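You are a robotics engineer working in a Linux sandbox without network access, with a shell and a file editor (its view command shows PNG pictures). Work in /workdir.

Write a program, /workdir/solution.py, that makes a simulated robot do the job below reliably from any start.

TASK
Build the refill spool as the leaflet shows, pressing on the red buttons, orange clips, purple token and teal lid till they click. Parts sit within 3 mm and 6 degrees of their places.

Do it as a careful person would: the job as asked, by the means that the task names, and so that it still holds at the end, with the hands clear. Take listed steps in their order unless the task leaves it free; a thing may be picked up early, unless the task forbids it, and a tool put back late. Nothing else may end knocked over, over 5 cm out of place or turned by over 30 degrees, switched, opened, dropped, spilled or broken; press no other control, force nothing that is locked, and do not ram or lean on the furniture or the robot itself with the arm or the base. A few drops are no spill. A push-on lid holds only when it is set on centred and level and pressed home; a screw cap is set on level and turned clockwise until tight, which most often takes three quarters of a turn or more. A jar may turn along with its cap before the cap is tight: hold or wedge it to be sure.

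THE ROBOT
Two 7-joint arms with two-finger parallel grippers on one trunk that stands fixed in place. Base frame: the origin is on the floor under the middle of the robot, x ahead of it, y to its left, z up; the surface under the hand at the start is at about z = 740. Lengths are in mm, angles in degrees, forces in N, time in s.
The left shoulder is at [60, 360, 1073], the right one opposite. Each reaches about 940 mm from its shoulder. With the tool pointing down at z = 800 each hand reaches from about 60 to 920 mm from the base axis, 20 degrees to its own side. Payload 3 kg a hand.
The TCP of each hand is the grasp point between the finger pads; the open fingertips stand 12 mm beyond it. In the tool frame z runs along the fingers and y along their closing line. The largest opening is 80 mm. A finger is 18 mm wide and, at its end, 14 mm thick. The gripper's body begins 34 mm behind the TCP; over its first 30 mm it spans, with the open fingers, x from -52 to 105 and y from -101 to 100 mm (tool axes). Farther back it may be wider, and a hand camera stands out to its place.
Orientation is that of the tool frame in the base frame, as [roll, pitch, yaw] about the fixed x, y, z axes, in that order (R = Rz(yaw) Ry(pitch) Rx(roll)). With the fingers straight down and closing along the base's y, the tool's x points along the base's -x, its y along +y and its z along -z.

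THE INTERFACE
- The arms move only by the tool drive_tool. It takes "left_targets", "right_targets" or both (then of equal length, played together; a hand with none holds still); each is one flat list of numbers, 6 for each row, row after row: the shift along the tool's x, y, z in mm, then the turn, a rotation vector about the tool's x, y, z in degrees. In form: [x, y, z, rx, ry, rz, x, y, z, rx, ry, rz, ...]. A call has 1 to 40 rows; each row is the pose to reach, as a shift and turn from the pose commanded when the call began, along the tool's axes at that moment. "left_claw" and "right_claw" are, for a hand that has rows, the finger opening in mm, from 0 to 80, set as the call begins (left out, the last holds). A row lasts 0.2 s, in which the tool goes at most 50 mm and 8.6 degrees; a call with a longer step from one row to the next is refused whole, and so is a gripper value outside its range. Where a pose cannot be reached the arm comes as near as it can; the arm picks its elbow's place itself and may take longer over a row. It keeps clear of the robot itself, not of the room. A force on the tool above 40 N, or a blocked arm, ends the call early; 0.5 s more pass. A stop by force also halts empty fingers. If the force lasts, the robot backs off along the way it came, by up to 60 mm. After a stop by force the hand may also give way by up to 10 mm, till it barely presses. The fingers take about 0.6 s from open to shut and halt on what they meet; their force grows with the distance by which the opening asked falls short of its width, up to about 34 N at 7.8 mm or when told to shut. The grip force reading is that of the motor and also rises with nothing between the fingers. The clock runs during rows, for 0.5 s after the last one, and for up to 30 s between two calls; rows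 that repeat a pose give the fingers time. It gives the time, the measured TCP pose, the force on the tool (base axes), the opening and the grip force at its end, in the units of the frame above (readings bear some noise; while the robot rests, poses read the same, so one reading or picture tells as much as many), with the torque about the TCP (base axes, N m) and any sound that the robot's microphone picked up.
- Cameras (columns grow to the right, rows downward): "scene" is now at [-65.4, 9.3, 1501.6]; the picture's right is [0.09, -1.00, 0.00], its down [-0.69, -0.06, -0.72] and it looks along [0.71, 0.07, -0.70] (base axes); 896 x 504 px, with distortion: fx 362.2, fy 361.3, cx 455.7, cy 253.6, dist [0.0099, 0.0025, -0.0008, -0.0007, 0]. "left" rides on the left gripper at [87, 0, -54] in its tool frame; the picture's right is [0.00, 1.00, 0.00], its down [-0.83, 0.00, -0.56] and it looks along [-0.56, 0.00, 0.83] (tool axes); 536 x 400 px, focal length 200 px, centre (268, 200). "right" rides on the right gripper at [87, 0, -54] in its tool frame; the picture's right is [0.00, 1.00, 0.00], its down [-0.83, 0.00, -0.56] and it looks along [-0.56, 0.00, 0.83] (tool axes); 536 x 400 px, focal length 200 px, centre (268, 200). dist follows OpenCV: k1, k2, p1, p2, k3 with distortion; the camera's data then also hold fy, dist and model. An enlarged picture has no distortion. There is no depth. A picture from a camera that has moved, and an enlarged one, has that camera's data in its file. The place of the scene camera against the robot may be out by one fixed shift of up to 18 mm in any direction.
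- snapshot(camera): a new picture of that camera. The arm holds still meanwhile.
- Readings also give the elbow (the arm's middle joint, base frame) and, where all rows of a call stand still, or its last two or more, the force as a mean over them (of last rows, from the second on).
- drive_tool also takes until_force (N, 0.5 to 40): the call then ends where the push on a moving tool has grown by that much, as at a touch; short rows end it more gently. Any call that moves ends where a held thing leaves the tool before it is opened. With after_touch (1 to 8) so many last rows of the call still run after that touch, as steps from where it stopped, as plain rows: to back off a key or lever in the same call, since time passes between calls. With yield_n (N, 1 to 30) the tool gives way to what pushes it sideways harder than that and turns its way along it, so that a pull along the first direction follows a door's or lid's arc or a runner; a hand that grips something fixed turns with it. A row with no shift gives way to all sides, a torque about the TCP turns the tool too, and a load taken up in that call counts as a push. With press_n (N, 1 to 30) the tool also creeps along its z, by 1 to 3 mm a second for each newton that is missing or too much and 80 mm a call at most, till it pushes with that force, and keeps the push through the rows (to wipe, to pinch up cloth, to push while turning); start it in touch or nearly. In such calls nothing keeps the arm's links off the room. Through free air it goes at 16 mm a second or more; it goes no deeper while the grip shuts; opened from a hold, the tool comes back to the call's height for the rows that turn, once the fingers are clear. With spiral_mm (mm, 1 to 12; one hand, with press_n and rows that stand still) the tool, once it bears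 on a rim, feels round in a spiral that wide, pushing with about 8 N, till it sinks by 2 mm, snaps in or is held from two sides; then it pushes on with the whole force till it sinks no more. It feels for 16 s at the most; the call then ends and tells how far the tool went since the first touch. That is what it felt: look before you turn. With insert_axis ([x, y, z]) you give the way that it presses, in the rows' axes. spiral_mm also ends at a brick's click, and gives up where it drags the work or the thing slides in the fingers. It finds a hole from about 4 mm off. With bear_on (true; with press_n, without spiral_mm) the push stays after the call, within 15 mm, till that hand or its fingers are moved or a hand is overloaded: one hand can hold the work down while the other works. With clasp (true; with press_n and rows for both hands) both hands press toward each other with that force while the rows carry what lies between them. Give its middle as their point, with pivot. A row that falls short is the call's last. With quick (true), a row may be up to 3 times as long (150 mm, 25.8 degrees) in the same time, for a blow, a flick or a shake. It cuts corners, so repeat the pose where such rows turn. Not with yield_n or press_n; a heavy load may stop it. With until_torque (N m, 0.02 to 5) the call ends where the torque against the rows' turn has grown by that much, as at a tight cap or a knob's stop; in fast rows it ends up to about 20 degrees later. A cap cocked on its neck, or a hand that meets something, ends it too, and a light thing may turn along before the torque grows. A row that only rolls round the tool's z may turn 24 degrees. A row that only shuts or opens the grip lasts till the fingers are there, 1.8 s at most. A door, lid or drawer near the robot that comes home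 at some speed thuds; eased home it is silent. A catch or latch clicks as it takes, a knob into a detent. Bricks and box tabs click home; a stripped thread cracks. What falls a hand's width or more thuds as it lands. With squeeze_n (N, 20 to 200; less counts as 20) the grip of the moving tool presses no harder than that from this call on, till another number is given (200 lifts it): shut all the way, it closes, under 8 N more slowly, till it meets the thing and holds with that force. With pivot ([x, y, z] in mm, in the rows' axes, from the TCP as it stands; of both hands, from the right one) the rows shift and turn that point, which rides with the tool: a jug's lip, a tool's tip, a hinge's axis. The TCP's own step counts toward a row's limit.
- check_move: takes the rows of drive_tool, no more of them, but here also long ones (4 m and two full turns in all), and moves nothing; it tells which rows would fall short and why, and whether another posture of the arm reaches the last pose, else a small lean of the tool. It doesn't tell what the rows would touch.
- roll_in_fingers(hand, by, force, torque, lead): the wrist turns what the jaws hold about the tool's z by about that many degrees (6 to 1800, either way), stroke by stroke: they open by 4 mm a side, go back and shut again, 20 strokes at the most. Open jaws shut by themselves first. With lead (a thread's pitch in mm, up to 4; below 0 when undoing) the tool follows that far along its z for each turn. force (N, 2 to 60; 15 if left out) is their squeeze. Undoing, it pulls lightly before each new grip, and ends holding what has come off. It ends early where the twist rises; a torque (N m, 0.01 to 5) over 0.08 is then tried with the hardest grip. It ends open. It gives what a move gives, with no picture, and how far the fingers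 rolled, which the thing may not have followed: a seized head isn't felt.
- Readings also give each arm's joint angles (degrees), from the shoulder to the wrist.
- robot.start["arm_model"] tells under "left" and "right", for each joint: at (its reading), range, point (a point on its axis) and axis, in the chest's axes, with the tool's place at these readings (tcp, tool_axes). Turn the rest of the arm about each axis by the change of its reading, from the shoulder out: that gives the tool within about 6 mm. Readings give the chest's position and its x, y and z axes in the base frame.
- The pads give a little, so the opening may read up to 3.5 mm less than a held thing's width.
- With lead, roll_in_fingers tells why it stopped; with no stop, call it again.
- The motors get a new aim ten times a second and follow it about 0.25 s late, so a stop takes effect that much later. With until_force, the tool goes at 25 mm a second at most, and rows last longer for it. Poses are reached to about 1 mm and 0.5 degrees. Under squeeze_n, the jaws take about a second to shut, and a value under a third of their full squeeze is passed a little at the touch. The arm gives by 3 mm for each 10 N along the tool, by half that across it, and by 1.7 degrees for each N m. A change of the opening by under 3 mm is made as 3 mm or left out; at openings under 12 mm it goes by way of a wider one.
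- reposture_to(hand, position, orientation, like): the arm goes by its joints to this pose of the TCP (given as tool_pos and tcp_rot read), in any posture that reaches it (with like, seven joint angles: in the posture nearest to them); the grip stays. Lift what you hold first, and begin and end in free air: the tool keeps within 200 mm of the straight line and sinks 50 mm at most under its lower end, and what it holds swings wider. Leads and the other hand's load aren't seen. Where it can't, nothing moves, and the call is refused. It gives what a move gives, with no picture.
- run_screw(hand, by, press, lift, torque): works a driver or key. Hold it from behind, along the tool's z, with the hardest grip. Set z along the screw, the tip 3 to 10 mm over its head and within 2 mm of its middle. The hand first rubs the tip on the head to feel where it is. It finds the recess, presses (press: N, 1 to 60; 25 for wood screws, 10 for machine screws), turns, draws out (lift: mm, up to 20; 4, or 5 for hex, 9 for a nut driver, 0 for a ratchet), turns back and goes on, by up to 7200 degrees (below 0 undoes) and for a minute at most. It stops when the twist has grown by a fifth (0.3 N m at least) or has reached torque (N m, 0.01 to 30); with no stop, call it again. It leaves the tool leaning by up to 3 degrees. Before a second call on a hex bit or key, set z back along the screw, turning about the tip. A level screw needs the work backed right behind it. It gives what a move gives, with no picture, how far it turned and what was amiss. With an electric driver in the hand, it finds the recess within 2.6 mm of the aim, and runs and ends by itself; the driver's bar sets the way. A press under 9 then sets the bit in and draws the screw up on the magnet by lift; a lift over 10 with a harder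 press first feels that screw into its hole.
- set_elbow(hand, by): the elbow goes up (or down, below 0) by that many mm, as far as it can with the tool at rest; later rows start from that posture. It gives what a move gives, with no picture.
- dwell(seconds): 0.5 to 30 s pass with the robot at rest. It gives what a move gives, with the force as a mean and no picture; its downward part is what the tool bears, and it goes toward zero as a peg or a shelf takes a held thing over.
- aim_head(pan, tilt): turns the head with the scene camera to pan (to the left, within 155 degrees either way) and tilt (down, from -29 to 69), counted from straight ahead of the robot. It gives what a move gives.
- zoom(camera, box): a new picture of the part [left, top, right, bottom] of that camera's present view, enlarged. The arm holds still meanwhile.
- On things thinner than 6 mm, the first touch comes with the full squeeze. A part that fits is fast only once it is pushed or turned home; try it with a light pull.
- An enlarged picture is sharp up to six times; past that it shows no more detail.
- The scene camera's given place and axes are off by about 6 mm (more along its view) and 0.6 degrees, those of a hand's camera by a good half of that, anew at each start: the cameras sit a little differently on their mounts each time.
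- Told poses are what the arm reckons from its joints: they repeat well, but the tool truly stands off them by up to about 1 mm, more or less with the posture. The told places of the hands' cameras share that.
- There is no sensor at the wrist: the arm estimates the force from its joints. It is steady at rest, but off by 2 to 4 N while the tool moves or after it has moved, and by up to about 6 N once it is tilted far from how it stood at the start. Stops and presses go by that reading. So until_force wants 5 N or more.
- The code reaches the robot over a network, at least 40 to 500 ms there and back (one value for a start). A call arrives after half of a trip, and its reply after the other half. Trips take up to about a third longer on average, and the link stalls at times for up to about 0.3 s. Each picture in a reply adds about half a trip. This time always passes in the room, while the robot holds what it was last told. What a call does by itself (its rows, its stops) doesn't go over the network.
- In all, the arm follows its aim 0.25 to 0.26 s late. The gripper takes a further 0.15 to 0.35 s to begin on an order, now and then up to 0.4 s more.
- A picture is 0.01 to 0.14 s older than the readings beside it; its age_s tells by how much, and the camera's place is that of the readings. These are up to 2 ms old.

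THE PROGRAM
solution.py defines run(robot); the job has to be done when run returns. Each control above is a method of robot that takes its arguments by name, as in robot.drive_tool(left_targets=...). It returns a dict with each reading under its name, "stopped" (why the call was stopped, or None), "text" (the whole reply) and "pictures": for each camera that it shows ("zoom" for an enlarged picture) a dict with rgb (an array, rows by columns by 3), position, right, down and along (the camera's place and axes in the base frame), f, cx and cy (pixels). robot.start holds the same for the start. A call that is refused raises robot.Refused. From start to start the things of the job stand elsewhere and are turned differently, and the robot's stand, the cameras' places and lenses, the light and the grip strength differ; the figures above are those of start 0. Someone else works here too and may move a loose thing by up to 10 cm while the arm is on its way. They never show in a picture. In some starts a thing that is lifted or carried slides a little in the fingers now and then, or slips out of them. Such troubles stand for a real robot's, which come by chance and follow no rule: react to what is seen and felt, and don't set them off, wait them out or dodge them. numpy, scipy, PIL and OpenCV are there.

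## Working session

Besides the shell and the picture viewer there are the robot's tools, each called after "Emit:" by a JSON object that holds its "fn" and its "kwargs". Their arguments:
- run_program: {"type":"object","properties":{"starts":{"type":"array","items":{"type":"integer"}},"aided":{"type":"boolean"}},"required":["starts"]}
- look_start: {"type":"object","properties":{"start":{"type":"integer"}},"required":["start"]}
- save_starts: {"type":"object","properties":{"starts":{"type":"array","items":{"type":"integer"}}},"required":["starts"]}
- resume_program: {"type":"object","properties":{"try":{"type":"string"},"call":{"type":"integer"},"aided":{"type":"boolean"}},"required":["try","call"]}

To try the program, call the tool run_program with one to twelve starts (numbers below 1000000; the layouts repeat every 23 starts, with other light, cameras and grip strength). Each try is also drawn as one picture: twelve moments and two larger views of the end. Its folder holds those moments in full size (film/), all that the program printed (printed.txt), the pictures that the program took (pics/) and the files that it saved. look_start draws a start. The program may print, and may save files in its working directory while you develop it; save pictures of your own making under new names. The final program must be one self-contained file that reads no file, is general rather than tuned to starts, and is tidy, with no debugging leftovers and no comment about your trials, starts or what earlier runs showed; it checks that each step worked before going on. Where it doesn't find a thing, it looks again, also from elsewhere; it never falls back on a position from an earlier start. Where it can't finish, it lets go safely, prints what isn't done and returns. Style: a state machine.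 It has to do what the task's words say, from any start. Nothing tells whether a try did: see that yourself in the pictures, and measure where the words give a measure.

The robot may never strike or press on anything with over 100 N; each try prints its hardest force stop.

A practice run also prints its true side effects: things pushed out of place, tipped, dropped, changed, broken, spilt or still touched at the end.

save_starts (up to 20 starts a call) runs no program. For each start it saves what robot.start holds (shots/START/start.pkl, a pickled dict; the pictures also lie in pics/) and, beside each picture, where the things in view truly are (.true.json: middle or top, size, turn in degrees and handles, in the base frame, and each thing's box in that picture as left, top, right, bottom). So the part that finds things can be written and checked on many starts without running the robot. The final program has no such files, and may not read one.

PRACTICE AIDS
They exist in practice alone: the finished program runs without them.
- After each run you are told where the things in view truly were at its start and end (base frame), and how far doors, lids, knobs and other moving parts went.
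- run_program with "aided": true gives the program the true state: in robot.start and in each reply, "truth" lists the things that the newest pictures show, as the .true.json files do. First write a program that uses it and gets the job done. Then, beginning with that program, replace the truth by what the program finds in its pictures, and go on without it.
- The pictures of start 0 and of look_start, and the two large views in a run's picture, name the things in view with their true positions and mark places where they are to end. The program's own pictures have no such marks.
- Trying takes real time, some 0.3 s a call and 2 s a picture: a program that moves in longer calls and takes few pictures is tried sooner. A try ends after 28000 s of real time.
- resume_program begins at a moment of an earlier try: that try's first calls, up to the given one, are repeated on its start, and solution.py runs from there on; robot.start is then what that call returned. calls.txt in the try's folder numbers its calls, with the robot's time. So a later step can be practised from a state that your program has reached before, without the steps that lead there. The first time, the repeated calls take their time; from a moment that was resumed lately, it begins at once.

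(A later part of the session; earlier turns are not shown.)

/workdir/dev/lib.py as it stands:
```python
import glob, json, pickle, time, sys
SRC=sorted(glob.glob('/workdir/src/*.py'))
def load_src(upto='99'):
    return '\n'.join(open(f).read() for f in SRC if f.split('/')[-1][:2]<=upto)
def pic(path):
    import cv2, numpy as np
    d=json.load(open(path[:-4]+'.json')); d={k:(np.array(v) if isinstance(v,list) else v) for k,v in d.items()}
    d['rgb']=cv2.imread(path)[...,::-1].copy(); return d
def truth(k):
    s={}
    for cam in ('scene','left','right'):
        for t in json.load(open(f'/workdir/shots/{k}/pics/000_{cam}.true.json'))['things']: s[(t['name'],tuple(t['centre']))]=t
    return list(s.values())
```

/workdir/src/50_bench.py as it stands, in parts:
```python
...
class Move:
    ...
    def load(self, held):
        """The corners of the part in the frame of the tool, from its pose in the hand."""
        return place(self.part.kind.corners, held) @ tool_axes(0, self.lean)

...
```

```bash
cd /workdir && cat src/60_job.py
```

```text
# ---------------------------------------------------------------- the job

HEADROOM = 150                              # over the table, for an empty hand on its way
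MOST_STEPS = 100                            # of the state machine, for any one part
PUSHES = (15, 22, 22, 30, 30, 38, 38)       # newtons, in the order in which they are tried
SCENE_SPREAD = (15, 15, 15, 0.5, 0.5, 0.5)  # how far the cameras may sit off their told poses
HAND_SPREAD = (8, 8, 8, 0.5, 0.5, 0.5)
# Offsets from its seat at which a part is tried, till it goes in.
NUDGES = ([stance((0, 0, 0), 0)] + [stance(shift, 0) for shift in ring(1, 0, 4)]
          + [stance((0, 0, 0), yaw) for yaw in (3, -3)] + [stance(shift, 0) for shift in ring(2, 0, 6)])


class State(Enum):
    MEASURE = auto()
    SURVEY = auto()
    SEARCH = auto()
    PLAN = auto()
    PICK = auto()
    SET_DOWN = auto()
    FIT = auto()
    PRESS = auto()
    CHECK = auto()
    RECOVER = auto()
    GIVE_UP = auto()
    DONE = auto()


class Job:
    def __init__(self, robot):
        self.robot = robot
        self.arms = [Arm(robot, "left"), Arm(robot, "right")]
        self.bench = Bench(self.arms)
        self.scene_mount = np.zeros(6)
        self.calibrated = False
        self.site = None            # where the spool is built
        self.move = None
        self.held = None            # the pose of the held part in the frame of the hand
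        self.at_grasp = None        # a view of that part at the grasp, and its pose in the view
        self.proud = 0              # how far the part stood over its seat when it was let go
        self.presses = 0
        self.steps = 0

    def run(self):
        state = State.MEASURE
        while state is not State.DONE:
            self.steps += 1
            if self.steps > MOST_STEPS:
                state = State.GIVE_UP
            try:
                state = getattr(self, state.name.lower())()
            except (Setback, self.robot.Refused, ValueError, cv2.error) as setback:
                print("Setback:", setback)
                state = State.RECOVER

    # -- looking

    def travel(self, arm, at, opening=None):
        arm.travel(at, self.bench.table + HEADROOM, opening)

    def park(self):
        for arm in self.arms:
            arm.park(self.bench.table + HEADROOM)

    def scene(self):
        """The whole table as the scene camera sees it, with the arms out of the way."""
        self.park()
        whole = self.robot.start["pictures"]["scene"]
        (near, right), (far, left) = WORK_AREA + [[20, 20], [-40, -20]]
        middle = (left + right) / 2
        boxes = [zoom_box(whole, block((near, far), sides, self.bench.table + vec(0, 60)))
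                 for sides in ((middle - 10, left), (right, middle + 10))]
        return mosaic([self.robot.zoom(camera="scene", box=box)["pictures"]["zoom"] for box in boxes],
                      self.scene_mount)

    @staticmethod
    def close_up(arm, part, reach):
        levels = (0,) if part.kind.radius > 80 else (0, part.kind.height)
        return arm.picture(place(turned(*((part.kind.radius + reach, z) for z in levels)), part.at))

    def look_from(self, arm, part, yaw, height):
        """Bring the hand's camera to look down on a flange, turned by yaw from the arm's side."""
        yaw += bearing(arm.shoulder - part.at[:3])
        self.travel(arm, arm.drawn_in(looking_at(part.at[:3], yaw, height)))

    def look_round(self, point, height, reach):
        """Views of what is within reach of a point, from up to three sides."""
        self.park()
        arm, stances = self.bench.vantages(point, height)
        views = []
        for at in stances:
            self.travel(arm, at, 80)
            views.append(arm.picture(point + turned((reach, -reach / 2), (reach, reach / 2))))
            if norm((point - self.bench.base.at[:3])[:2]) < 120:
                with suppress(Setback):
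                    self.measure_spool(arm)
        return views

    def measure_spool(self, arm, just_fitted=()):
        """Fix the spool's pose from where the hand is."""
        bench = self.bench
        fitted = [*bench.fitted, *just_fitted]
        level = 50 if any(part.kind is COLLAR for part in fitted) else 0
        view = arm.picture(ring(RIM + 10, level) + bench.base.at[:3])
        if self.held is not None:
            view.hide(Part(self.move.part.kind, self.in_hand()).solids(), 6)
        quality, at = locate(view, assembly(fitted), bench.base.at, 10)
        if quality < 0.3:
            raise Setback("the spool is not where it was seen")
        bench.base.at = at

    def clues(self):
        """Points where the missing part may be: by the scene camera, its seats, and a hand's tour."""
        bench = self.bench
        last, view = bench.missing.middle(), self.scene()
        with suppress(Setback):
            bench.find_spool(view, 24)
        yield from bench.leads(view)
        seats = [bench.seated(seat).middle() for seat in bench.seats_for(bench.missing.kind)]
        yield from sorted(seats, key=lambda point: norm(point - last))
        tour = block((650, 880), np.linspace(*WORK_AREA[:, 1] + (90, -90), 5), [bench.table])
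        for point in [last, bench.base.at[:3], *sorted(tour, key=lambda point: norm(point - last))]:
            for view in self.look_round(point, 250, 170):
                yield from bench.leads(view)

    # -- holding

    def take_up(self, part):
        """From now on, the part's place is in doubt until it has been put somewhere."""
        if part is not self.bench.base:
            self.bench.loose = [other for other in self.bench.loose if other is not part]
            self.bench.missing = part
        self.presses = 0
        for arm in self.arms:
            arm.clicked = False

    def clicked(self):
        return any(arm.clicked for arm in self.arms)

    def holding(self):
        arm, move = self.move.arm, self.move
        return arm.grips and abs(arm.width - move.grip.width) < (4 if move.seat else 7)

    def in_hand(self):
        """The pose of the part that is held."""
        return compose(pose(*self.move.arm.point, self.move.arm.yaw), self.held)

    def seated(self):
        """The pose that the part of the present move has in its seat."""
        return self.bench.seated(self.move.seat).at

    def stance_to_put(self, at):
        """The tool's pose that has the held part at a pose."""
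        yaw = at[3] - self.held[3]
        return stance(at[:3] - spin(yaw) @ self.held[:3], yaw, self.move.lean)

    def view_of_hold(self):
        return self.close_up(self.move.arm, Part(self.move.part.kind, self.in_hand()), 8)

    def note_hold(self):
        """Keep a view of the part in the fingers, in the frame of the hand."""
        arm, view = self.move.arm, self.view_of_hold()
        view.reframe(arm.point, arm.axes @ tool_axes(0, self.move.lean).T)
        if self.move.part.kind is STAVE:
            self.measure_stave(view)
        quality, seen = refine([view], self.move.part.kind, self.held, 2, (2, 0.3, 1, 0.5, 0, 2))
        self.at_grasp = view, seen if quality > 0.5 else self.held.copy()

    def measure_stave(self, view):
        """The pads can turn a stave by its curved faces, so take its pose in the hand from the view."""
        fits = [refine([view], STAVE, self.held + pose(0, 0, 0, yaw), 2, (3, 2, 1, 6, 0, 1))
                for yaw in range(-8, 9, 4)]
        quality, seen = max(fits, key=lambda fit: fit[0])
        if quality > 0.5:
            self.held = pose(*view.on_level(view.project(seen[None, :3]), self.held[2])[0], seen[3])

    def check_hold(self):
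        """See that the part sits between the fingers as it did, or allow for a level slide."""
        kind, view, (first, seen) = self.move.part.kind, self.view_of_hold(), self.at_grasp
        view.position, view.axes = first.position, first.axes
        before, stayed = (Match(one, kind, seen, 6).quality(seen) for one in (first, view))
        if stayed < 0.55 * before or not self.holding():
            quality, now = refine([view], kind, seen, 4, (3, 0.5, 3, 3, 0, 3))
            slid = now - seen
            if quality < 0.55 or norm(slid[:2]) > 4 or abs(slid[5]) > 2 or not self.holding():
                raise Setback(f"the {kind.name} has slid in the fingers")
            self.held[:4] += slid[:4]

    def carry(self, end):
        """Take the held part along, till the tool is at the end stance."""
        move, arm = self.move, self.move.arm
        way = self.bench.route(move, self.held, end)
        step = 20 if move.part.kind in (COIL, STAVE) else 30
        arm.go(way[0], step=step)
        arm.follow(way[1:], step=step)
        if arm.goal[2] > end[2] + 1:
            arm.go(end, step=step)

    def let_go(self):
        move, arm = self.move, self.move.arm
        move.part.at = self.in_hand()
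        arm.set_fingers(move.opening(10))
        self.held = None
        arm.go(raised(arm.goal, 40), step=20)

    def accept(self, seat):
        """Count the missing part as fitted."""
        bench = self.bench
        bench.seats.remove(seat)
        bench.fitted.append(seat)
        bench.missing, bench.avoid, self.steps = None, [], 0
        return State.SURVEY

    # -- the states

    def measure(self):
        """Find the flanges, feel the table's height, and calibrate the three cameras on them."""
        bench = self.bench
        view = self.scene()
        bench.find_flanges(view)
        flanges = [bench.base] + bench.of_kind(COLLAR)
        self.calibrate_scene(view, flanges, 10, (5, 5, 0, 5, 0, 0))
        bench.take_stock(view)
        bench.map_table(view)
        self.feel_table()
        for arm, flange in zip(self.arms, flanges):
            flange.at[2] = bench.table
            self.calibrate_hand(arm, flange)
        self.calibrate_scene(self.scene(), flanges, 60, np.zeros(6))
        bench.loose = flanges[1:]
        self.calibrated = True
        return State.SURVEY

    def calibrate_scene(self, view, flanges, reach, pose_spread):
        sightings = [(sighting(view, flange, reach)[0], flange) for flange in flanges]
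        mount, quality = calibrate(sightings, np.zeros(6), SCENE_SPREAD, pose_spread)
        if quality < 0.5:
            raise Setback("the scene camera shows the flanges elsewhere than they were measured")
        self.scene_mount = mount

    def feel_table(self):
        bench = self.bench
        obstacles = bench.obstacles() + (0, 0, 25, 0)
        arm, at = bench.handiest(bench.free_spots(35, obstacles)[::3], [180], obstacles)
        self.travel(arm, raised(at, 30), opening=0)
        if not arm.lower(at[2] - 25, step=2):
            raise Setback("the table is not where it should be")
        bench.table = arm.point[2] - FINGER_TIP
        arm.go(raised(arm.goal, 30))
        arm.go(raised(arm.goal, 120), opening=80)
        if arm is not self.arms[0]:
            self.park()

    def calibrate_hand(self, arm, flange):
        sightings = []
        for yaw, height in ((0, 180), (70, 130), (0, 110), (-70, 130)):
            self.look_from(arm, flange, yaw, height)
            reach = 20 if sightings else 45
            match, at = sighting(self.close_up(arm, flange, reach), flange, reach)
            flange.at[[0, 1, 3]] = at[[0, 1, 3]]
            sightings.append((match, flange))
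        arm.mount, quality = calibrate(sightings, arm.mount, HAND_SPREAD, UPRIGHT)
        if quality < 0.5:
            raise Setback(f"the {arm.side} camera's pictures do not agree")
        self.park()

    def survey(self):
        """See where everything on the table is now."""
        bench, self.move = self.bench, None
        if bench.missing:
            return State.SEARCH
        view = self.scene()
        if not bench.strays():
            bench.find_spool(view, 115)
        bench.take_stock(view)
        bench.map_table(view)
        return State.PLAN

    def search(self):
        """Find the missing part, and go on from how it lies."""
        bench, kind, tried = self.bench, self.bench.missing.kind, []
        for point in self.clues():
            if all(norm(point - other) > 10 for other in tried):
                tried.append(point)
                part = bench.recognise(self.look_round(point, HEADROOM, kind.span + 25), point)
                if part:
                    break
        else:
            print(f"The {kind.name} is nowhere to be seen.")
            return State.GIVE_UP
        seat, self.proud = bench.seat_of(part)
        if self.clicked() or self.proud < 2.5 and not kind.clicks:
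            if self.proud > 3:
                print(f"Not done: the {kind.name} has clicked in, but does not sit true.")
            return self.accept(seat)
        if self.proud < 8 and kind.pressed and self.presses < 2:
            tops = place(ring(kind.press_radius, kind.height, 8), part.at)
            arm, at = bench.handiest(tops, range(0, 360, 30), bench.obstacles())
            self.move = Move(part, arm, None, 0, part.at, seat)
            self.park()
            self.travel(arm, raised(at, 40))
            return State.PRESS
        if bench.stands(part):
            part.at = pose(*part.at[:2], bench.table, part.at[3])
        bench.loose.append(part)
        bench.missing = None
        return State.SURVEY

    def plan(self):
        """Choose the next move: stand a stray up, get the post flange to its site, or the next step."""
        bench = self.bench
        if not bench.seats:
            return State.DONE
        kind = bench.seats[0].kind
        if self.site is None:
            self.site = bench.best_site()
        if bench.strays():
            self.move = bench.best_rescue(bench.strays()[0]) or bench.best_clearing(bench.strays()[0])
        elif not bench.fitted and norm((self.site - bench.base.at)[:2]) > 5:
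            blockers = bench.in_the_way(self.site)
            self.move = (bench.best_shift(blockers[0], self.site) if blockers
                         else bench.best_move(bench.base, self.site, MOVE_LEANS))
        elif bench.of_kind(kind):
            self.move = bench.best_step(kind)
        else:
            self.take_up(bench.seated(bench.seats[0]))
            return State.SEARCH
        if not self.move:
            self.site, self.steps = None, self.steps + MOST_STEPS // 5
            raise Setback("no way was found to go on")
        return State.PICK

    def pick(self):
        """Measure the part from close by, and grasp it."""
        bench, move = self.bench, self.move
        arm, part, kind = move.arm, move.part, move.part.kind
        if kind.large and move.seat:
            self.look_from(arm, bench.base, 0, 170)
            self.measure_spool(arm)
        self.travel(arm, raised(move.stance_at(part.at), 150 if kind.large else 75), move.opening())
        self.take_up(part)
        if bench.stands(part):
            quality, at = locate(self.close_up(arm, part, 14), kind, part.at, 12)
            if quality < 0.5:
                raise Setback(f"the {kind.name} is not where it was seen")
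            part.at = at
        grasp = move.stance_at(part.at)
        arm.go(raised(grasp, part.columns()[:, 3].max() + 24 - grasp[2]))
        hidden = screened(part.at[None, :3], eye(arm.goal), bench.obstacles(without=part))[0]
        if bench.stands(part) and not hidden:
            quality, at = refine([self.close_up(arm, part, 8)], kind, part.at, 2, (2, 2, 0, 2, 0, 0))
            if quality < 0.3 or norm((at - part.at)[:2]) > 3:
                raise Setback(f"the {kind.name} has been moved")
        if arm.lower(grasp[2]):
            raise Setback(f"the fingers met something over the {kind.name}")
        arm.settle()
        arm.set_fingers(0)
        if not self.holding():
            arm.set_fingers(move.opening())
            raise Setback(f"the {kind.name} is not between the fingers")
        self.held = relative_to(pose(*arm.point, arm.yaw), part.at)
        self.held[1] = relative_to(pose(*grasp[:4]), part.at)[1]
        if kind.oblong:
            self.held[3] = -move.grip.yaw
        if not move.seat:
            return State.SET_DOWN
        self.note_hold()
        return State.FIT

    def set_down(self):
        """Put the held part on the table. One that was not upright has to be looked at again."""
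        bench, move, arm, part = self.bench, self.move, self.move.arm, self.move.part
        end = move.landing(self.held)[0]
        self.carry(raised(end, 15))
        arm.lower(end[2] - 0.5, step=2)
        self.let_go()
        if move.pitch or part.tilt() > 5:
            part.at = move.goal
        else:
            part.at = pose(*part.at[:2], bench.table, part.at[3])
            if bench.missing:
                bench.loose.append(part)
                bench.missing = None
        return State.SURVEY

    def fit(self):
        """Carry the part over its seat, feel it in, and push it on till it clicks if it has to."""
        move, arm, kind = self.move, self.move.arm, self.move.part.kind
        self.carry(raised(self.stance_to_put(self.seated()), kind.entry + (10 if kind.large else 18)))
        self.check_hold()
        if not kind.large:
            self.measure_spool(arm)
        home = self.stance_to_put(self.seated())
        enough = home[2] + (kind.entry / 2 if kind.clicks else kind.entry - 12 if kind.release else 1.5)
        arm.go(raised(home, arm.goal[2] - home[2]))
        for nudge in NUDGES:
            arm.go(raised(home, kind.entry + 4) + nudge)
            arm.lower(home[2] + kind.release - 3, force=10, step=2)
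            if kind.clicks and arm.point[2] > enough:
                arm.feel_round(3)
            elif kind.release and enough < arm.point[2] < home[2] + kind.entry - 4:
                arm.lower(enough - 8, force=22, step=2)     # it has entered, but is a tight fit
            self.proud = arm.point[2] - home[2]
            if arm.point[2] < enough or self.clicked():
                for force in PUSHES[:4]:
                    if kind.clicks and not self.clicked():
                        arm.push(force)
                self.let_go()
                return State.PRESS if kind.pressed else State.CHECK
            arm.go(raised(arm.goal, 5))
        raise Setback(f"the {kind.name} does not go into its place")

    def press(self):
        """Press on the part with shut fingers, till it has clicked and is felt to be home."""
        arm, kind = self.move.arm, self.move.part.kind
        self.presses += 1
        at = self.seated()
        top = at[:3] + kind.height * UP + kind.press_radius * heading(bearing(arm.point - at[:3]))
        home = stance(top + FINGER_TIP * UP, *arm.goal[3:])
        arm.go(raised(home, self.proud + 10), opening=0)
        arm.lower(home[2] - 8, step=2)

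        def is_home():
            return arm.point[2] < home[2] + 3 and (self.clicked() or not kind.clicks)

        for force in PUSHES:
            if not is_home():
                arm.push(force)
        done, proud = is_home(), arm.point[2] - home[2]
        arm.go(raised(arm.goal, 30), step=20)
        if not done or proud < -3:
            raise Setback(f"the {kind.name} is not home, by {proud:.1f} mm")
        return State.CHECK

    def check(self):
        """Look at the part in its seat."""
        bench, arm, seat, kind = self.bench, self.move.arm, self.move.seat, self.move.part.kind
        over = stance(self.seated()[:3] + (kind.height + (130 if kind.large else 75)) * UP, arm.goal[3])
        arm.go(arm.drawn_in(over), opening=80)
        self.measure_spool(arm, [seat])
        view = self.close_up(arm, bench.seated(seat), 8)
        bench.shield(view, kind)
        quality, at = refine([view], kind, self.seated(), 3, (3, 3, 0, 6, 0, 0))
        if quality < 0.4 or bench.seat_of(Part(kind, at))[1] > 1:
            raise Setback(f"the {kind.name} is not seen to sit true")
        return self.accept(seat)

    def recover(self):
        """See where the hands have stopped, and put a part that is still held back on the table."""
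        bench, move = self.bench, self.move
        for arm in self.arms:
            arm.read(self.robot.dwell(seconds=0.5))
            arm.resume()
        if move and move.grip:
            bench.avoid.append((move.arm, move.stance_at(move.part.at)[3]))
        if self.held is not None:
            if move.arm.grips and not move.arm.slipped and not self.clicked():
                self.move = replace(move, goal=move.part.at, seat=None)
                if not bench.stands(move.part):
                    bench.avoid.append((move.arm, move.landing(self.held)[0][3]))
                    bench.choose_landing(self.move, self.held)
                return State.SET_DOWN
            move.part.at = pose(*self.in_hand()[:2], bench.table, self.in_hand()[3])
            self.held = None
            move.arm.set_fingers(move.opening())
        return State.SURVEY if self.calibrated else State.MEASURE

    def give_up(self):
        print("Not done:", ", ".join(seat.kind.name for seat in self.bench.seats))
        with suppress(Setback, self.robot.Refused):
            if self.held is not None:
                self.move.arm.lower(self.bench.table + FINGER_TIP)
                self.let_go()
            self.park()
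        return State.DONE


def run(robot):
    Job(robot).run()
```

Emit:
{"fn": "run_program", "kwargs": {"starts": [76,95,96], "aided": true}}

```text
start 76: the program ran to its end; ended at 560 s after 293 calls; force stops 0; side effects: none; picture: runs/029_start76/film.png
truly, at the start (base frame, mm): post flange middle [822.0, 107.0, 771.0], turned -95.0 degrees; hub stave middle [649.0, 184.0, 763.0], turned -97.0 degrees; hub stave middle [669.0, 254.0, 763.0], turned -109.0 degrees; hub stave middle [613.0, 360.0, 763.0], turned -77.0 degrees; hub stave middle [627.0, 434.0, 763.0], turned -61.0 degrees; refill coil middle [811.0, 330.0, 762.0], turned -108.0 degrees; collar flange middle [829.0, -122.0, 748.0], turned -96.0 degrees; drier sleeve middle [773.0, 510.0, 771.0], turned -80.0 degrees; silica gel cartridge middle [852.0, 509.0, 766.0], turned -106.0 degrees; lock button middle [613.0, 92.0, 746.0], turned -70.0 degrees; lock button middle [584.0, 13.0, 746.0], turned -59.0 degrees; lock button middle [635.0, 25.0, 746.0], turned -55.0 degrees; lock button middle [697.0, -111.0, 746.0], turned -94.0 degrees; vented lid middle [873.0, -300.0, 746.0], turned -88.0 degrees; strand clip middle [698.0, -255.0, 746.0], turned -52.0 degrees; strand clip middle [661.0, -162.0, 746.0], turned -54.0 degrees
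truly, at the end (base frame, mm): post flange middle [724.0, 42.0, 771.0], turned -65.0 degrees; hub stave middle [708.0, 76.0, 767.0], turned 114.0 degrees; hub stave middle [691.0, 27.0, 767.0], turned -155.0 degrees; hub stave middle [740.0, 10.0, 767.0], turned -65.0 degrees; hub stave middle [757.0, 58.0, 767.0], turned 24.0 degrees; refill coil middle [725.0, 43.0, 766.0], turned -64.0 degrees; collar flange middle [723.0, 42.0, 798.0], turned -65.0 degrees; drier sleeve middle [773.0, 510.0, 771.0], turned -80.0 degrees; silica gel cartridge middle [852.0, 509.0, 766.0], turned -106.0 degrees; lock button middle [613.0, 92.0, 746.0], turned -70.0 degrees; lock button middle [584.0, 13.0, 746.0], turned -59.0 degrees; lock button middle [605.0, -31.0, 746.0], turned -55.0 degrees; lock button middle [697.0, -111.0, 746.0], turned -94.0 degrees; vented lid middle [873.0, -300.0, 746.0], turned -88.0 degrees; strand clip middle [698.0, -255.0, 746.0], turned -52.0 degrees; strand clip middle [661.0, -162.0, 746.0], turned -54.0 degrees
Setback: the refill coil has been moved
fitted 6 of 16

start 95: the program ran to its end; ended at 609 s after 373 calls; force stops 0; side effects: none; picture: runs/029_start95/film.png
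truly, at the start (base frame, mm): post flange middle [793.0, 67.0, 771.0], turned -86.0 degrees; hub stave middle [666.0, 225.0, 763.0], turned -91.0 degrees; hub stave middle [713.0, 349.0, 763.0], turned -54.0 degrees; hub stave middle [602.0, 372.0, 763.0], turned -101.0 degrees; hub stave middle [678.0, 439.0, 763.0], turned -104.0 degrees; refill coil middle [849.0, 291.0, 762.0], turned -85.0 degrees; collar flange middle [819.0, -141.0, 748.0], turned -88.0 degrees; drier sleeve middle [802.0, 517.0, 771.0], turned -68.0 degrees; silica gel cartridge middle [892.0, 490.0, 766.0], turned -100.0 degrees; lock button middle [600.0, 136.0, 746.0], turned -82.0 degrees; lock button middle [590.0, -28.0, 746.0], turned -92.0 degrees; lock button middle [677.0, -163.0, 746.0], turned -116.0 degrees; lock button middle [623.0, -45.0, 746.0], turned -61.0 degrees; vented lid middle [923.0, -296.0, 746.0], turned -88.0 degrees; strand clip middle [701.0, -270.0, 746.0], turned -99.0 degrees; strand clip middle [658.0, -287.0, 746.0], turned -82.0 degrees
truly, at the end (base frame, mm): post flange middle [727.0, 47.0, 771.0], turned -57.0 degrees; hub stave middle [747.0, 17.0, 767.0], turned -57.0 degrees; hub stave middle [758.0, 67.0, 767.0], turned 33.0 degrees; hub stave middle [706.0, 78.0, 767.0], turned 124.0 degrees; hub stave middle [696.0, 27.0, 767.0], turned -146.0 degrees; refill coil middle [726.0, 47.0, 766.0], turned -56.0 degrees; collar flange middle [816.0, -420.0, 748.0], turned -88.0 degrees; drier sleeve middle [802.0, 517.0, 771.0], turned -68.0 degrees; silica gel cartridge middle [892.0, 490.0, 766.0], turned -100.0 degrees; lock button middle [600.0, 136.0, 746.0], turned -82.0 degrees; lock button middle [590.0, -28.0, 746.0], turned -92.0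 degrees; lock button middle [677.0, -163.0, 746.0], turned -116.0 degrees; lock button middle [623.0, -45.0, 746.0], turned -61.0 degrees; vented lid middle [923.0, -296.0, 746.0], turned -88.0 degrees; strand clip middle [701.0, -270.0, 746.0], turned -99.0 degrees; strand clip middle [658.0, -287.0, 746.0], turned -82.0 degrees
etback: the right hand did not get where it was sent
Setback: the right hand did not get where it was sent
Setback: the right hand did not get where it was sent
Setback: the right hand did not get where it was sent
Setback: the right hand did not get where it was sent
Setback: the right hand did not get where it was sent
Setback: the right hand did not get where it was sent
Setback: the right hand did not get where it was sent
Setback: the right hand did not get where it was sent
Setback: the right hand did not get where it was sent
Setback: the right hand did not get where it was sent
Setback: the right hand did not get where it was sent
Setback: the right hand did not get where it was sent
Setback: the right hand did not get where it was sent
Setback: the right hand did not get where it was sent
Setback: the right hand did not get where it was sent
Setback: the right hand did not get where it was sent
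Setback: the right hand did not get where it was sent
Setback: the right hand did not get where it was sent
Setback: the right hand did not get where it was sent
Setback: the right hand did not get where it was sent
Setback: the right hand did not get where it was sent
Setback: the right hand did not get where it was sent
Setback: the right hand did not get where it was sent
Setback: the right hand did not get where it was sent
Setback: the right hand did not get where it was sent
Setback: the right hand did not get where it was sent
Setback: the right hand did not get where it was sent
Setback: the right hand did not get where it was sent
Setback: the right hand did not get where it was sent
Setback: the right hand did not get where it was sent
Setback: the right hand did not get where it was sent
Setback: the right hand did not get where it was sent
Setback: the right hand did not get where it was sent
Setback: the right hand did not get where it was sent
Setback: the right hand did not get where it was sent
Setback: the right hand did not get where it was sent
Setback: the right hand did not get where it was sent
Setback: the right hand did not get where it was sent
Setback: the right hand did not get where it was sent
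Setback: the right hand did not get where it was sent
Setback: the right hand did not get where it was sent
Setback: the right hand did not get where it was sent
Not done: collar flange, lock button, lock button, lock button, lock button, drier sleeve, silica gel cartridge, vented lid, purple token, strand clip, strand clip
fitted 5 of 16

start 96: the program ran to its end; ended at 595 s after 405 calls; force stops 0; side effects: none; picture: runs/029_start96/film.png
truly, at the start (base frame, mm): post flange middle [794.0, 88.0, 771.0], turned -99.0 degrees; hub stave middle [646.0, 186.0, 763.0], turned -69.0 degrees; hub stave middle [625.0, 258.0, 763.0], turned -75.0 degrees; hub stave middle [653.0, 336.0, 763.0], turned -103.0 degrees; hub stave middle [674.0, 477.0, 763.0], turned -115.0 degrees; refill coil middle [859.0, 292.0, 762.0], turned -87.0 degrees; collar flange middle [782.0, -138.0, 748.0], turned -102.0 degrees; drier sleeve middle [758.0, 440.0, 771.0], turned -126.0 degrees; silica gel cartridge middle [868.0, 522.0, 766.0], turned -94.0 degrees; lock button middle [631.0, 65.0, 746.0], turned -85.0 degrees; lock button middle [643.0, 2.0, 746.0], turned -83.0 degrees; lock button middle [649.0, -141.0, 746.0], turned -66.0 degrees; lock button middle [605.0, -59.0, 746.0], turned -78.0 degrees; vented lid middle [796.0, -343.0, 746.0], turned -60.0 degrees; strand clip middle [705.0, -275.0, 746.0], turned -113.0 degrees; strand clip middle [661.0, -299.0, 746.0], turned -60.0 degrees
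truly, at the end (base frame, mm): post flange middle [728.0, 31.0, 771.0], turned -69.0 degrees; hub stave middle [762.0, 44.0, 767.0], turned 21.0 degrees; hub stave middle [741.0, -3.0, 767.0], turned -70.0 degrees; hub stave middle [714.0, 66.0, 767.0], turned 111.0 degrees; hub stave middle [693.0, 18.0, 767.0], turned -159.0 degrees; refill coil middle [728.0, 31.0, 766.0], turned -69.0 degrees; collar flange middle [800.0, -179.0, 748.0], turned -103.0 degrees; drier sleeve middle [758.0, 440.0, 771.0], turned -126.0 degrees; silica gel cartridge middle [868.0, 522.0, 766.0], turned -94.0 degrees; lock button middle [595.0, 61.0, 746.0], turned -85.0 degrees; lock button middle [590.0, 0.0, 746.0], turned -83.0 degrees; lock button middle [649.0, -141.0, 746.0], turned -66.0 degrees; lock button middle [605.0, -59.0, 746.0], turned -78.0 degrees; vented lid middle [796.0, -343.0, 746.0], turned -60.0 degrees; strand clip middle [705.0, -275.0, 746.0], turned -113.0 degrees; strand clip middle [661.0, -299.0, 746.0], turned -60.0 degrees
etback: the right hand did not get where it was sent
Setback: the right hand did not get where it was sent
Setback: the right hand did not get where it was sent
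Setback: the right hand did not get where it was sent
Setback: the right hand did not get where it was sent
Setback: the right hand did not get where it was sent
Setback: the right hand did not get where it was sent
Setback: the right hand did not get where it was sent
Setback: the right hand did not get where it was sent
Setback: the right hand did not get where it was sent
Setback: the right hand did not get where it was sent
Setback: the right hand did not get where it was sent
Setback: the right hand did not get where it was sent
Setback: the right hand did not get where it was sent
Setback: the right hand did not get where it was sent
Setback: the right hand did not get where it was sent
Setback: the right hand did not get where it was sent
Setback: the right hand did not get where it was sent
Setback: the right hand did not get where it was sent
Setback: the right hand did not get where it was sent
Setback: the right hand did not get where it was sent
Setback: the right hand did not get where it was sent
Setback: the right hand did not get where it was sent
Setback: the right hand did not get where it was sent
Setback: the right hand did not get where it was sent
Setback: the right hand did not get where it was sent
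Setback: the right hand did not get where it was sent
Setback: the right hand did not get where it was sent
Setback: the right hand did not get where it was sent
Setback: the right hand did not get where it was sent
Setback: the right hand did not get where it was sent
Setback: the right hand did not get where it was sent
Setback: the right hand did not get where it was sent
Setback: the right hand did not get where it was sent
Setback: the right hand did not get where it was sent
Setback: the right hand did not get where it was sent
Setback: the right hand did not get where it was sent
Setback: the right hand did not get where it was sent
Setback: the right hand did not get where it was sent
Setback: the right hand did not get where it was sent
Setback: the right hand did not get where it was sent
Setback: the right hand did not get where it was sent
Setback: the right hand did not get where it was sent
Not done: collar flange, lock button, lock button, lock button, lock button, drier sleeve, silica gel cartridge, vented lid, purple token, strand clip, strand clip
fitted 5 of 16
```

```bash
cd /workdir && cat dev/lg.sh dev/sb.sh; ls runs/029_start95; W=200 dev/lg.sh 029 "FAR|Setback" 4; grep -n "did not get" runs/029_start95/log.txt | head -3; grep -n "did not get" runs/029_start96/log.txt | head -3
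```

```text
#!/bin/bash
# usage: lg.sh run [from-regex [n]]
f=$(ls -d /workdir/runs/$1*)/log.txt
sed -e 's/; the commanded pose now lies on the row.s line, as far along as the tool got//' -e 's/stopped in row/stop/' -e "s/'until_force'/uf/" -e "s/'left_claw'/claw/" -e "s/'right_claw'/claw/" -e 's/  */ /g' -e 's/ el[0-9]* / /' $f | grep -v "zoom\|take_stock\|map_table\|stance_to_put" | awk -v r="${2:-.}" -v n="${3:-60}" '$0~r{p=1} p&&n-->0' | cut -c1-${W:-170}
#!/bin/bash
# usage: sb.sh run_dir [before] [after] : the log round each setback
f=/workdir/runs/$1/log.txt
sed -e 's/; the commanded pose now lies on the row.s line, as far along as the tool got//' -e 's/stopped in row/stop/' -e "s/'until_force'/uf/" -e "s/'left_claw'/claw/" -e "s/'right_claw'/claw/" -e 's/  */ /g' $f | grep -v "zoom\|take_stock\|map_table\|stance_to_put" | grep -B${2:-8} -A${3:-0} "${P:-SETBACK}" | cut -c1-${W:-200}
calls.txt
film
film.png
log.txt
pics
printed.txt
rec.pkl
solution.py
state_100.pkl
state_108.pkl
state_120.pkl
state_125.pkl
state_133.pkl
state_157.pkl
state_162.pkl
state_170.pkl
state_182.pkl
state_187.pkl
state_196.pkl
state_212.pkl
state_215.pkl
state_227.pkl
state_231.pkl
state_234.pkl
state_237.pkl
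state_240.pkl
state_243.pkl
state_246.pkl
state_249.pkl
state_252.pkl
state_255.pkl
state_258.pkl
state_261.pkl
state_264.pkl
state_267.pkl
state_270.pkl
state_273.pkl
state_276.pkl
state_279.pkl
state_282.pkl
state_285.pkl
state_288.pkl
state_291.pkl
state_294.pkl
state_297.pkl
state_300.pkl
state_303.pkl
state_306.pkl
state_309.pkl
state_312.pkl
state_315.pkl
state_318.pkl
state_321.pkl
state_324.pkl
state_327.pkl
state_330.pkl
state_333.pkl
state_336.pkl
state_339.pkl
state_342.pkl
state_345.pkl
state_348.pkl
state_351.pkl
state_354.pkl
state_357.pkl
state_360.pkl
state_363.pkl
state_366.pkl
state_369.pkl
state_43.pkl
state_45.pkl
state_56.pkl
state_61.pkl
state_72.pkl
state_76.pkl
state_84.pkl
state_96.pkl
426:  SETBACK the right hand did not get where it was sent
432:  SETBACK the right hand did not get where it was sent
438:  SETBACK the right hand did not get where it was sent
480:  SETBACK the right hand did not get where it was sent
486:  SETBACK the right hand did not get where it was sent
492:  SETBACK the right hand did not get where it was sentsed: read error on /workdir/runs/029_start76: Is a directory
```

```bash
cd /workdir && sed -n 395,445p runs/029_start95/log.txt | cut -c1-230; echo ------; sed -n 445,495p runs/029_start96/log.txt | cut -c1-230
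```

```text
    #212 zoom left [157, 68, 378, 233]
  refine: refill coil q0.52 [726.59  47.99 744.2   33.27   0.     0.  ] d [-0.66  0.12  0.    0.29  0.    0.  ] 
== survey #212 t405 refill coil
    #213 t410 l n17  [379.6 549.6 999.5] yaw179.9 F [-1.2  0.4 -0.5] w 80.0 el1390 
    #214 zoom scene [261, 192, 461, 305]
    #215 zoom scene [435, 198, 646, 317]
  locate: spool q0.73 [727.66  48.3  740.2  -56.92] d [0.41 0.42 0.   0.11] 
  take_stock: slee(806,520,0) lid(921,-297,32) cart(895,491,0) butt(590,-26,0) butt(601,138,0) butt(623,-44,0) butt(677,-163,0) toke(756,-301,0) clip(699,-269,80) clip(656,-287,98) flan(919,-130,272) 
  map_table: 284 tops [400.] 
== plan #215 t410 
  plan: State.PICK collar flange [ 918.87 -130.21  740.2   271.63] right grip(90,0,0) w58 lean 45+0 -> [ 815.   -420.    740.2   271.63] seat=False cost 37.2 
== pick #215 t410 collar flange
    #216 t418 r n28  [ 802.5 -158.3  911.2] yaw1.7 F [-0.8 -2.4  0.6] w 68.1 el1259 
    #217 t420 r n6 {'right_claw': 74.0} [ 912.9 -130.5  911.3] yaw1.8 F [-0.5 -2.6  0.3] w 74.1 el1147 
    #218 zoom right [160, 178, 376, 339]
  locate: collar flange q1.00 [ 919.62 -130.3   740.2   271.97] d [ 0.74 -0.09  0.    0.34] 
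    #219 t422 r n6  [ 913.1 -129.6  779.7] yaw1.8 F [-0.5 -2.3  1.7] w 74.1 el1034 
    #220 zoom right [91, 133, 449, 400]
  refine: collar flange q0.81 [ 919.83 -130.5   740.2   271.93    0.      0.  ] d [ 0.21 -0.2   0.   -0.03  0.    0.  ] 
    #221 t424 r n5 {'until_force': 8} [ 913.7 -129.7  760.9] yaw1.8 F [-0.4 -2.   1.3] w 74.1 el1003 
    #222 t426 r n1 {'right_claw': 0.0} [ 914.5 -129.9  760.4] yaw1.8 F [-0.9 -1.7  1.2] w 57.1 el1000 
== set_down #222 t426 collar flange
  route: lift [15. 15. 15. 29. 29. 29. 29. 29. 15.] len 345 of 308 
    #223 t428 r n4  [ 914.5 -129.9  775.3] yaw1.7 F [-1.4 -2.5 -0.3] w 57.1 el1025 
    #224 t432 r n15  [ 810.6 -420.5  775.5] yaw1.7 F [-0.7 -2.3 -0.5] w 57.1 el1152 
    #225 t434 r n8 {'until_force': 8} [ 810.4 -420.8  760.3] yaw1.7 F [-0.7 -1.8  0.2] w 57.1 el1140 
    #226 t435 r n1 {'right_claw': 68.0} [ 810.4 -420.6  759.4] yaw1.7 F [-0.7 -1.6  1.3] w 68.1 el1140 
    #227 t437 r n5  [ 810.3 -420.4  800. ] yaw1.7 F [-2.  -2.5 -0.5] w 68.1 el1169 
== survey #227 t437 collar flange
    #228 t439 r n6  [ 810.3 -420.4  890.1] yaw1.7 F [-0.8 -2.5  1.1] w 68.1 el1219 
    #229 t441 r n28  [ 710.4 -450.8  916.1] yaw-40.7 F [-0.4 -1.7  1.2] w 68.1 el1235 
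  SETBACK the right hand did not get where it was sent
== recover #229 t441 
    #230 t442 r n0 {'seconds': 0.5} [ 710.5 -450.5  915.8] yaw-40.5 F [-0.3 -1.6  1.3] w 68.1 el1234 
    #231 t444 r n0 {'seconds': 0.5} [ 710.5 -450.5  915.8] yaw-40.6 F [-0.4 -1.6  1.2] w 68.1 el1234 
== survey #231 t444 
    #232 t445 r n23  [ 707.8 -450.9  917.7] yaw-41.1 F [-0.1 -1.7  1. ] w 68.1 el1236 
  SETBACK the right hand did not get where it was sent
== recover #232 t445 
    #233 t446 r n0 {'seconds': 0.5} [ 707.8 -450.8  917.5] yaw-41.1 F [-0.1 -1.7  1.1] w 68.1 el1236 
    #234 t447 r n0 {'seconds': 0.5} [ 707.8 -450.8  917.6] yaw-41.1 F [-0.2 -1.6  1.1] w 68.1 el1236 
== survey #234 t447 
    #235 t448 r n23  [ 704.9 -450.9  918.3] yaw-42.5 F [-0.7 -2.   1.6] w 68.1 el1239 
  SETBACK the right hand did not get where it was sent
== recover #235 t448 
    #236 t450 r n0 {'seconds': 0.5} [ 705.1 -451.1  918.3] yaw-42.5 F [-0.6 -1.9  1.5] w 68.1 el1239 
    #237 t451 r n0 {'seconds': 0.5} [ 705.1 -451.1  918.3] yaw-42.5 F [-0.6 -1.9  1.4] w 68.1 el1239 
== survey #237 t451 
    #238 t452 r n22  [ 703.3 -451.1  919.1] yaw-43.0 F [ 0.1 -1.5  1.8] w 68.1 el1239 
  SETBACK the right hand did not get where it was sent
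== recover #238 t452 
------
== check #241 t419 refill coil
    #242 t421 l n6 {'left_claw': 80.0} [728.2  31.9 918.3] yaw141.3 F [ 0.5  0.6 -0.5] w 79.8 el1240 
    #243 zoom left [157, 50, 379, 216]
  locate: spool q0.69 [728.55  31.93 740.4  -68.89] d [ 0.53 -0.28  0.   -0.04] 
    #244 zoom left [158, 67, 379, 232]
  refine: refill coil q0.56 [728.69  32.16 744.4   21.7    0.     0.  ] d [0.14 0.23 0.   0.59 0.   0.  ] 
== survey #244 t421 refill coil
    #245 t425 l n17  [ 379.7  549.7 1000.3] yaw179.9 F [ 1.7  1.3 -0.7] w 79.8 el1391 
    #246 zoom scene [239, 187, 445, 303]
    #247 zoom scene [426, 191, 631, 306]
  locate: spool q0.71 [729.45  31.43 740.4  -69.06] d [ 0.9  -0.49  0.   -0.16] 
  take_stock: slee(762,444,0) lid(795,-344,0) cart(871,526,0) butt(606,-59,0) butt(650,-142,0) toke(607,-164,0) clip(660,-300,121) clip(705,-276,66) flan(900,-70,257) butt(596,61,0) butt(591,-1,0) 
  map_table: 247 tops [400.] 
== plan #247 t425 
  plan: State.PICK collar flange [900.26 -70.25 740.4  257.24] right grip(105,0,0) w58 lean 45+0 -> [ 800.   -180.    740.4   257.24] seat=False cost 36.6 
== pick #247 t425 collar flange
    #248 t432 r n29  [ 788.  -108.1  911.6] yaw1.9 F [-1.6 -2.6 -0.4] w 67.9 el1260 
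    #249 t434 r n6 {'right_claw': 74.0} [895.8 -70.7 911.7] yaw1.9 F [-1.3 -2.1 -1.4] w 73.9 el1146 
    #250 zoom right [160, 179, 376, 340]
  locate: collar flange q0.99 [900.77 -71.73 740.4  257.64] d [ 0.52 -1.48  0.    0.41] 
    #251 t436 r n6  [896.5 -72.7 780.4] yaw2.5 F [-1.3 -1.6  0.2] w 73.9 el1034 
    #252 zoom right [90, 136, 444, 400]
  refine: collar flange q0.75 [900.68 -70.88 740.4  257.67   0.     0.  ] d [-0.1   0.86  0.    0.03  0.    0.  ] 
    #253 t438 r n5 {'until_force': 8} [896.2 -72.9 761.7] yaw2.5 F [-1.5 -1.7  0.4] w 73.9 el1005 
    #254 t439 r n1 {'right_claw': 0.0} [896.2 -72.8 761.9] yaw2.5 F [-1.5 -1.8  0.1] w 56.6 el1005 
== set_down #254 t439 collar flange
  route: lift [15. 15. 27. 27. 27. 27. 22. 15. 15.] len 148 of 148 
    #255 t441 r n4  [896.  -72.5 777.2] yaw2.5 F [ 0.  -2.3 -0.7] w 56.6 el1030 
    #256 t443 r n9  [ 795.9 -179.7  777.2] yaw2.4 F [-0.5 -1.5 -1. ] w 56.6 el1168 
    #257 t446 r n8 {'until_force': 8} [ 795.5 -180.   762.3] yaw2.3 F [-2.2 -2.8  0.7] w 56.6 el1159 
    #258 t447 r n1 {'right_claw': 68.0} [ 795.5 -180.   762.3] yaw2.3 F [-2.1 -1.8  0.7] w 67.7 el1159 
    #259 t448 r n5  [ 795.8 -179.9  802.3] yaw2.3 F [-1.  -1.   0.2] w 67.7 el1183 
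== survey #259 t448 collar flange
    #260 t450 r n5  [ 795.3 -179.8  890.5] yaw2.1 F [-1.6 -1.8  1. ] w 67.7 el1187 
    #261 t452 r n29  [ 735.7 -232.9  907.2] yaw-23.5 F [-0.9 -0.3  0.7] w 67.7 el1202 
  SETBACK the right hand did not get where it was sent
== recover #261 t452 
    #262 t453 r n0 {'seconds': 0.5} [ 735.5 -232.6  906.9] yaw-23.4 F [-0.6 -0.3  0.4] w 67.7 el1201 
    #263 t454 r n0 {'seconds': 0.5} [ 735.6 -232.6  906.9] yaw-23.4 F [-0.5 -0.2  0.3] w 67.7 el1201 
== survey #263 t454 
    #264 t455 r n25  [ 732.7 -234.3  908.9] yaw-25.0 F [ 0.2 -0.3 -0.5] w 67.7 el1206 
  SETBACK the right hand did not get where it was sent
== recover #264 t455 
    #265 t456 r n0 {'seconds': 0.5} [ 732.8 -234.6  908.9] yaw-25.0 F [ 0.2 -0.4 -0.5] w 67.7 el1205 
    #266 t457 r n0 {'seconds': 0.5} [ 732.8 -234.6  908.9] yaw-25.0 F [ 0.2 -0.4 -0.5] w 67.7 el1205 
== survey #266 t457 
    #267 t458 r n25  [ 731.1 -236.   909.7] yaw-25.0 F [-0.5 -1.  -1.7] w 67.7 el1208 
  SETBACK the right hand did not get where it was sent
== recover #267 t458 
    #268 t459 r n0 {'seconds': 0.5} [ 731.1 -236.   909.5] yaw-25.0 F [-0.5 -0.8 -1.8] w 67.7 el1208 
    #269 t460 r n0 {'seconds': 0.5} [ 731.1 -236.   909.5] yaw-25.0 F [-0.4 -0.9 -1.8] w 67.7 el1208 
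```

View /workdir/runs/029_start95/film.png

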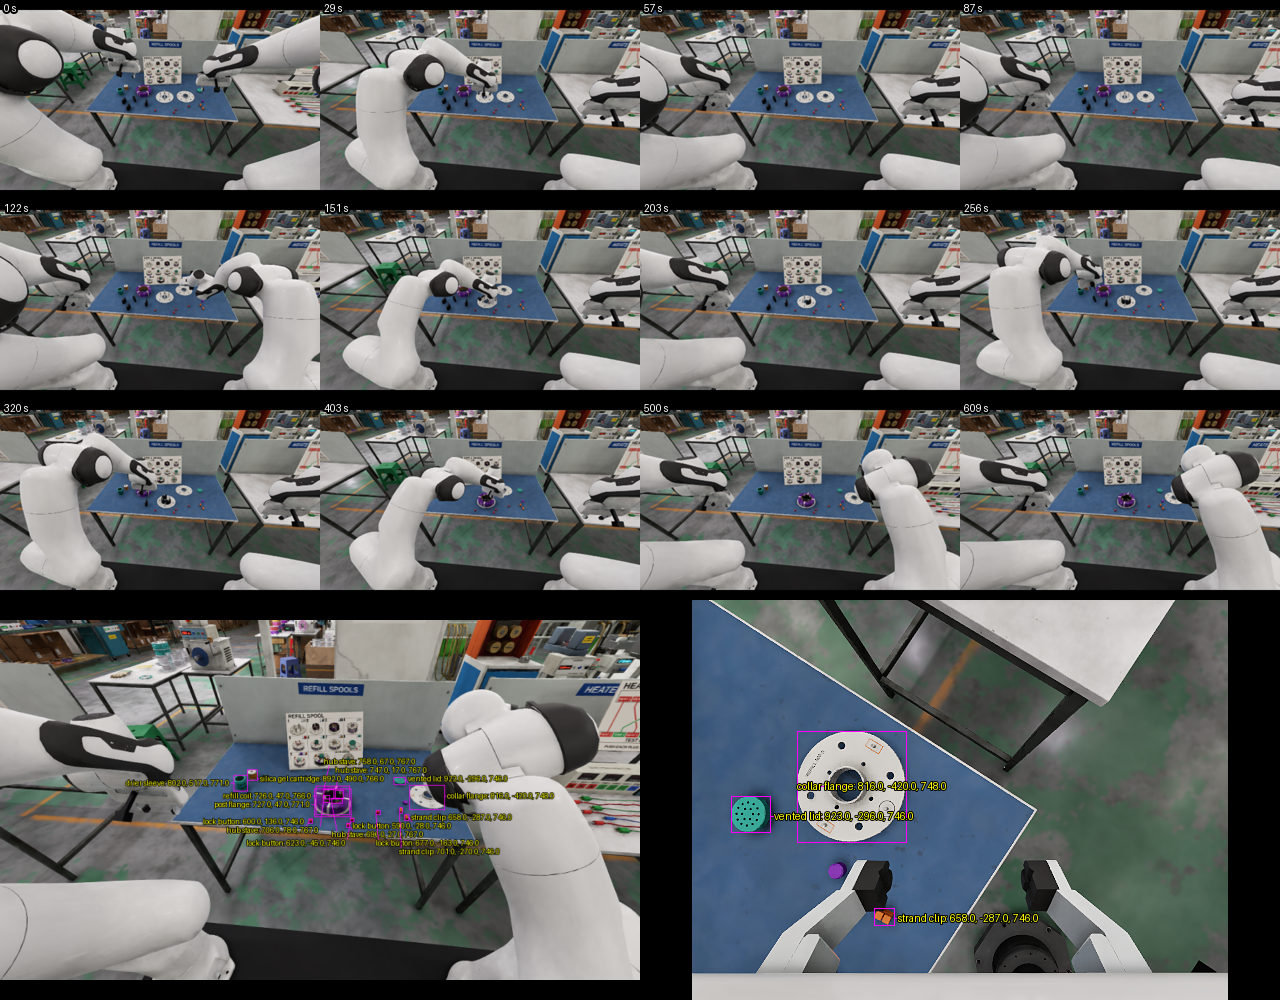

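```bash
cd /workdir && cat dev/rv.py | head -60; python3 - <<'E'
import pickle
r=pickle.load(open('runs/029_start95/rec.pkl','rb'))
print(type(r), len(r))
for i in (227,228,229,232):
    x=r[i] if isinstance(r,list) else r[i]
    print(i, type(x))
    if isinstance(x,dict): print({k:(v if k not in('pictures','truth') else '...') for k,v in x.items()})
    else:
        for y in x:
            if isinstance(y,dict): print({k:(v if k not in('pictures','truth','right_targets') else '...') for k,v in y.items()})
            else: print(y)
E
```

```text
# helpers to replay views of a run
exec(open('/workdir/dev/lib.py').read())
exec(load_src('55'))
import os, re
np.set_printoptions(precision=2, suppress=True, linewidth=200)
KINDS={k.name:k for k in LARGEST_FIRST}
class Run:
    def __init__(s, d):
        s.d=glob.glob(f'/workdir/runs/{d}*')[0] if not os.path.isdir(d) else d
        s.rec=[]; f=open(s.d+'/rec.pkl','rb')
        while True:
            try: s.rec.append(pickle.load(f))
            except Exception: break
        files=sorted(glob.glob(s.d+'/pics/*_zoom.png'),key=lambda p:int(os.path.basename(p).split('_')[0]))
        zs=[i for i,r in enumerate(s.rec) if r[0]=='zoom']
        s.files=dict(zip(zs,files[len(files)-len(zs):]))
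        s.states={int(re.findall(r'state_(\d+)',p)[0]):p for p in glob.glob(s.d+'/state_*.pkl')}
    def state(s,n):
        ks=[k for k in s.states if k<=n] or [min(s.states)]
        return pickle.load(open(s.states[max(ks)],'rb'))[1]
    def tool(s,n,side):
        for i in range(n,-1,-1):
            r=s.rec[i][2]
            if side+'_tool_pos' in r:
                return np.array(r[side+'_tool_pos'],float), Rotation.from_euler('xyz',r[side+'_tcp_rot'],degrees=True).as_matrix(), r[side+'_width']
    def view(s,n):
        cam=s.rec[n][1]['camera']; st=s.state(n); p=pic(s.files[n])
        if cam=='scene':
            n0=n if n+1<len(s.rec) and s.rec[n+1][0]=='zoom' and s.rec[n+1][1]['camera']=='scene' else n-1
            return mosaic([pic(s.files[n0]),pic(s.files[n0+1])],st['scene'])
        point,axes,w=s.tool(n,cam)
        v=View(p,st['arms'][cam=='right'][0])
        v.hide([f@axes.T+point for f in finger_points(w)],4)
        return v
def overlay(v,items,out,scale=1,crop=None):
    im=np.clip(v.rgb,0,255).astype(np.uint8).copy()
    im[v.clear==0]=(im[v.clear==0]*0.7+(0,50,0)).astype(np.uint8)
    im=cv2.resize(im,None,fx=scale,fy=scale,interpolation=cv2.INTER_CUBIC)
    for kind,at in items:
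        pts,nor,t=edges(v,kind,at); m=Match(v,kind,at,2); near=m.good.copy(); near[near]=abs(m.misses(at))<max(1,0.4*v.pixels_per_mm(at[:3]))
        for p,g in zip(v.project(place(pts,at)),near):
            cv2.circle(im,tuple(np.round((p+.5)*scale*16-8).astype(int)),24,(0,255,0) if g else (255,255,0),-1,cv2.LINE_AA,4)
    if crop is not None: im=im[crop[1]*scale:crop[3]*scale,crop[0]*scale:crop[2]*scale]
    if out: cv2.imwrite(out,im[...,::-1])
    return im
def side_by_side(ims,out,cols=2):
    h=max(i.shape[0] for i in ims); w=max(i.shape[1] for i in ims)
    ims=[np.pad(i,((0,h-i.shape[0]),(0,w-i.shape[1]),(0,0))) for i in ims]
    ims+= [np.zeros_like(ims[0])]*(-len(ims)%cols)
    cv2.imwrite(out,np.vstack([np.hstack(ims[i:i+cols]) for i in range(0,len(ims),cols)])[...,::-1])
def fits_in_log(R,name):
    """(call, pose, state) of the hand-camera fits of a kind in a run's log"""
    L=open(R.d+'/log.txt').read().split('\n'); out=[]; state=''
    for i,l in enumerate(L):
        if l.startswith('=='): state=l.split()[1]
        m=re.match(r'\s+#(\d+) zoom (left|right)',L[i-1])
        if m and re.match(r'\s+(locate|refine): '+name,l):
            a,d=[np.array(x.split(),float) for x in re.findall(r'\[([^\]]*)\]',l)[:2]]
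            out.append((int(m.group(1)),np.r_[a,0,0][:6],np.r_[d,0,0][:6],state))
    return out
<class 'tuple'> 3Traceback (most recent call last):
  File "<stdin>", line 5, in <module>
IndexError: tuple index out of range
```

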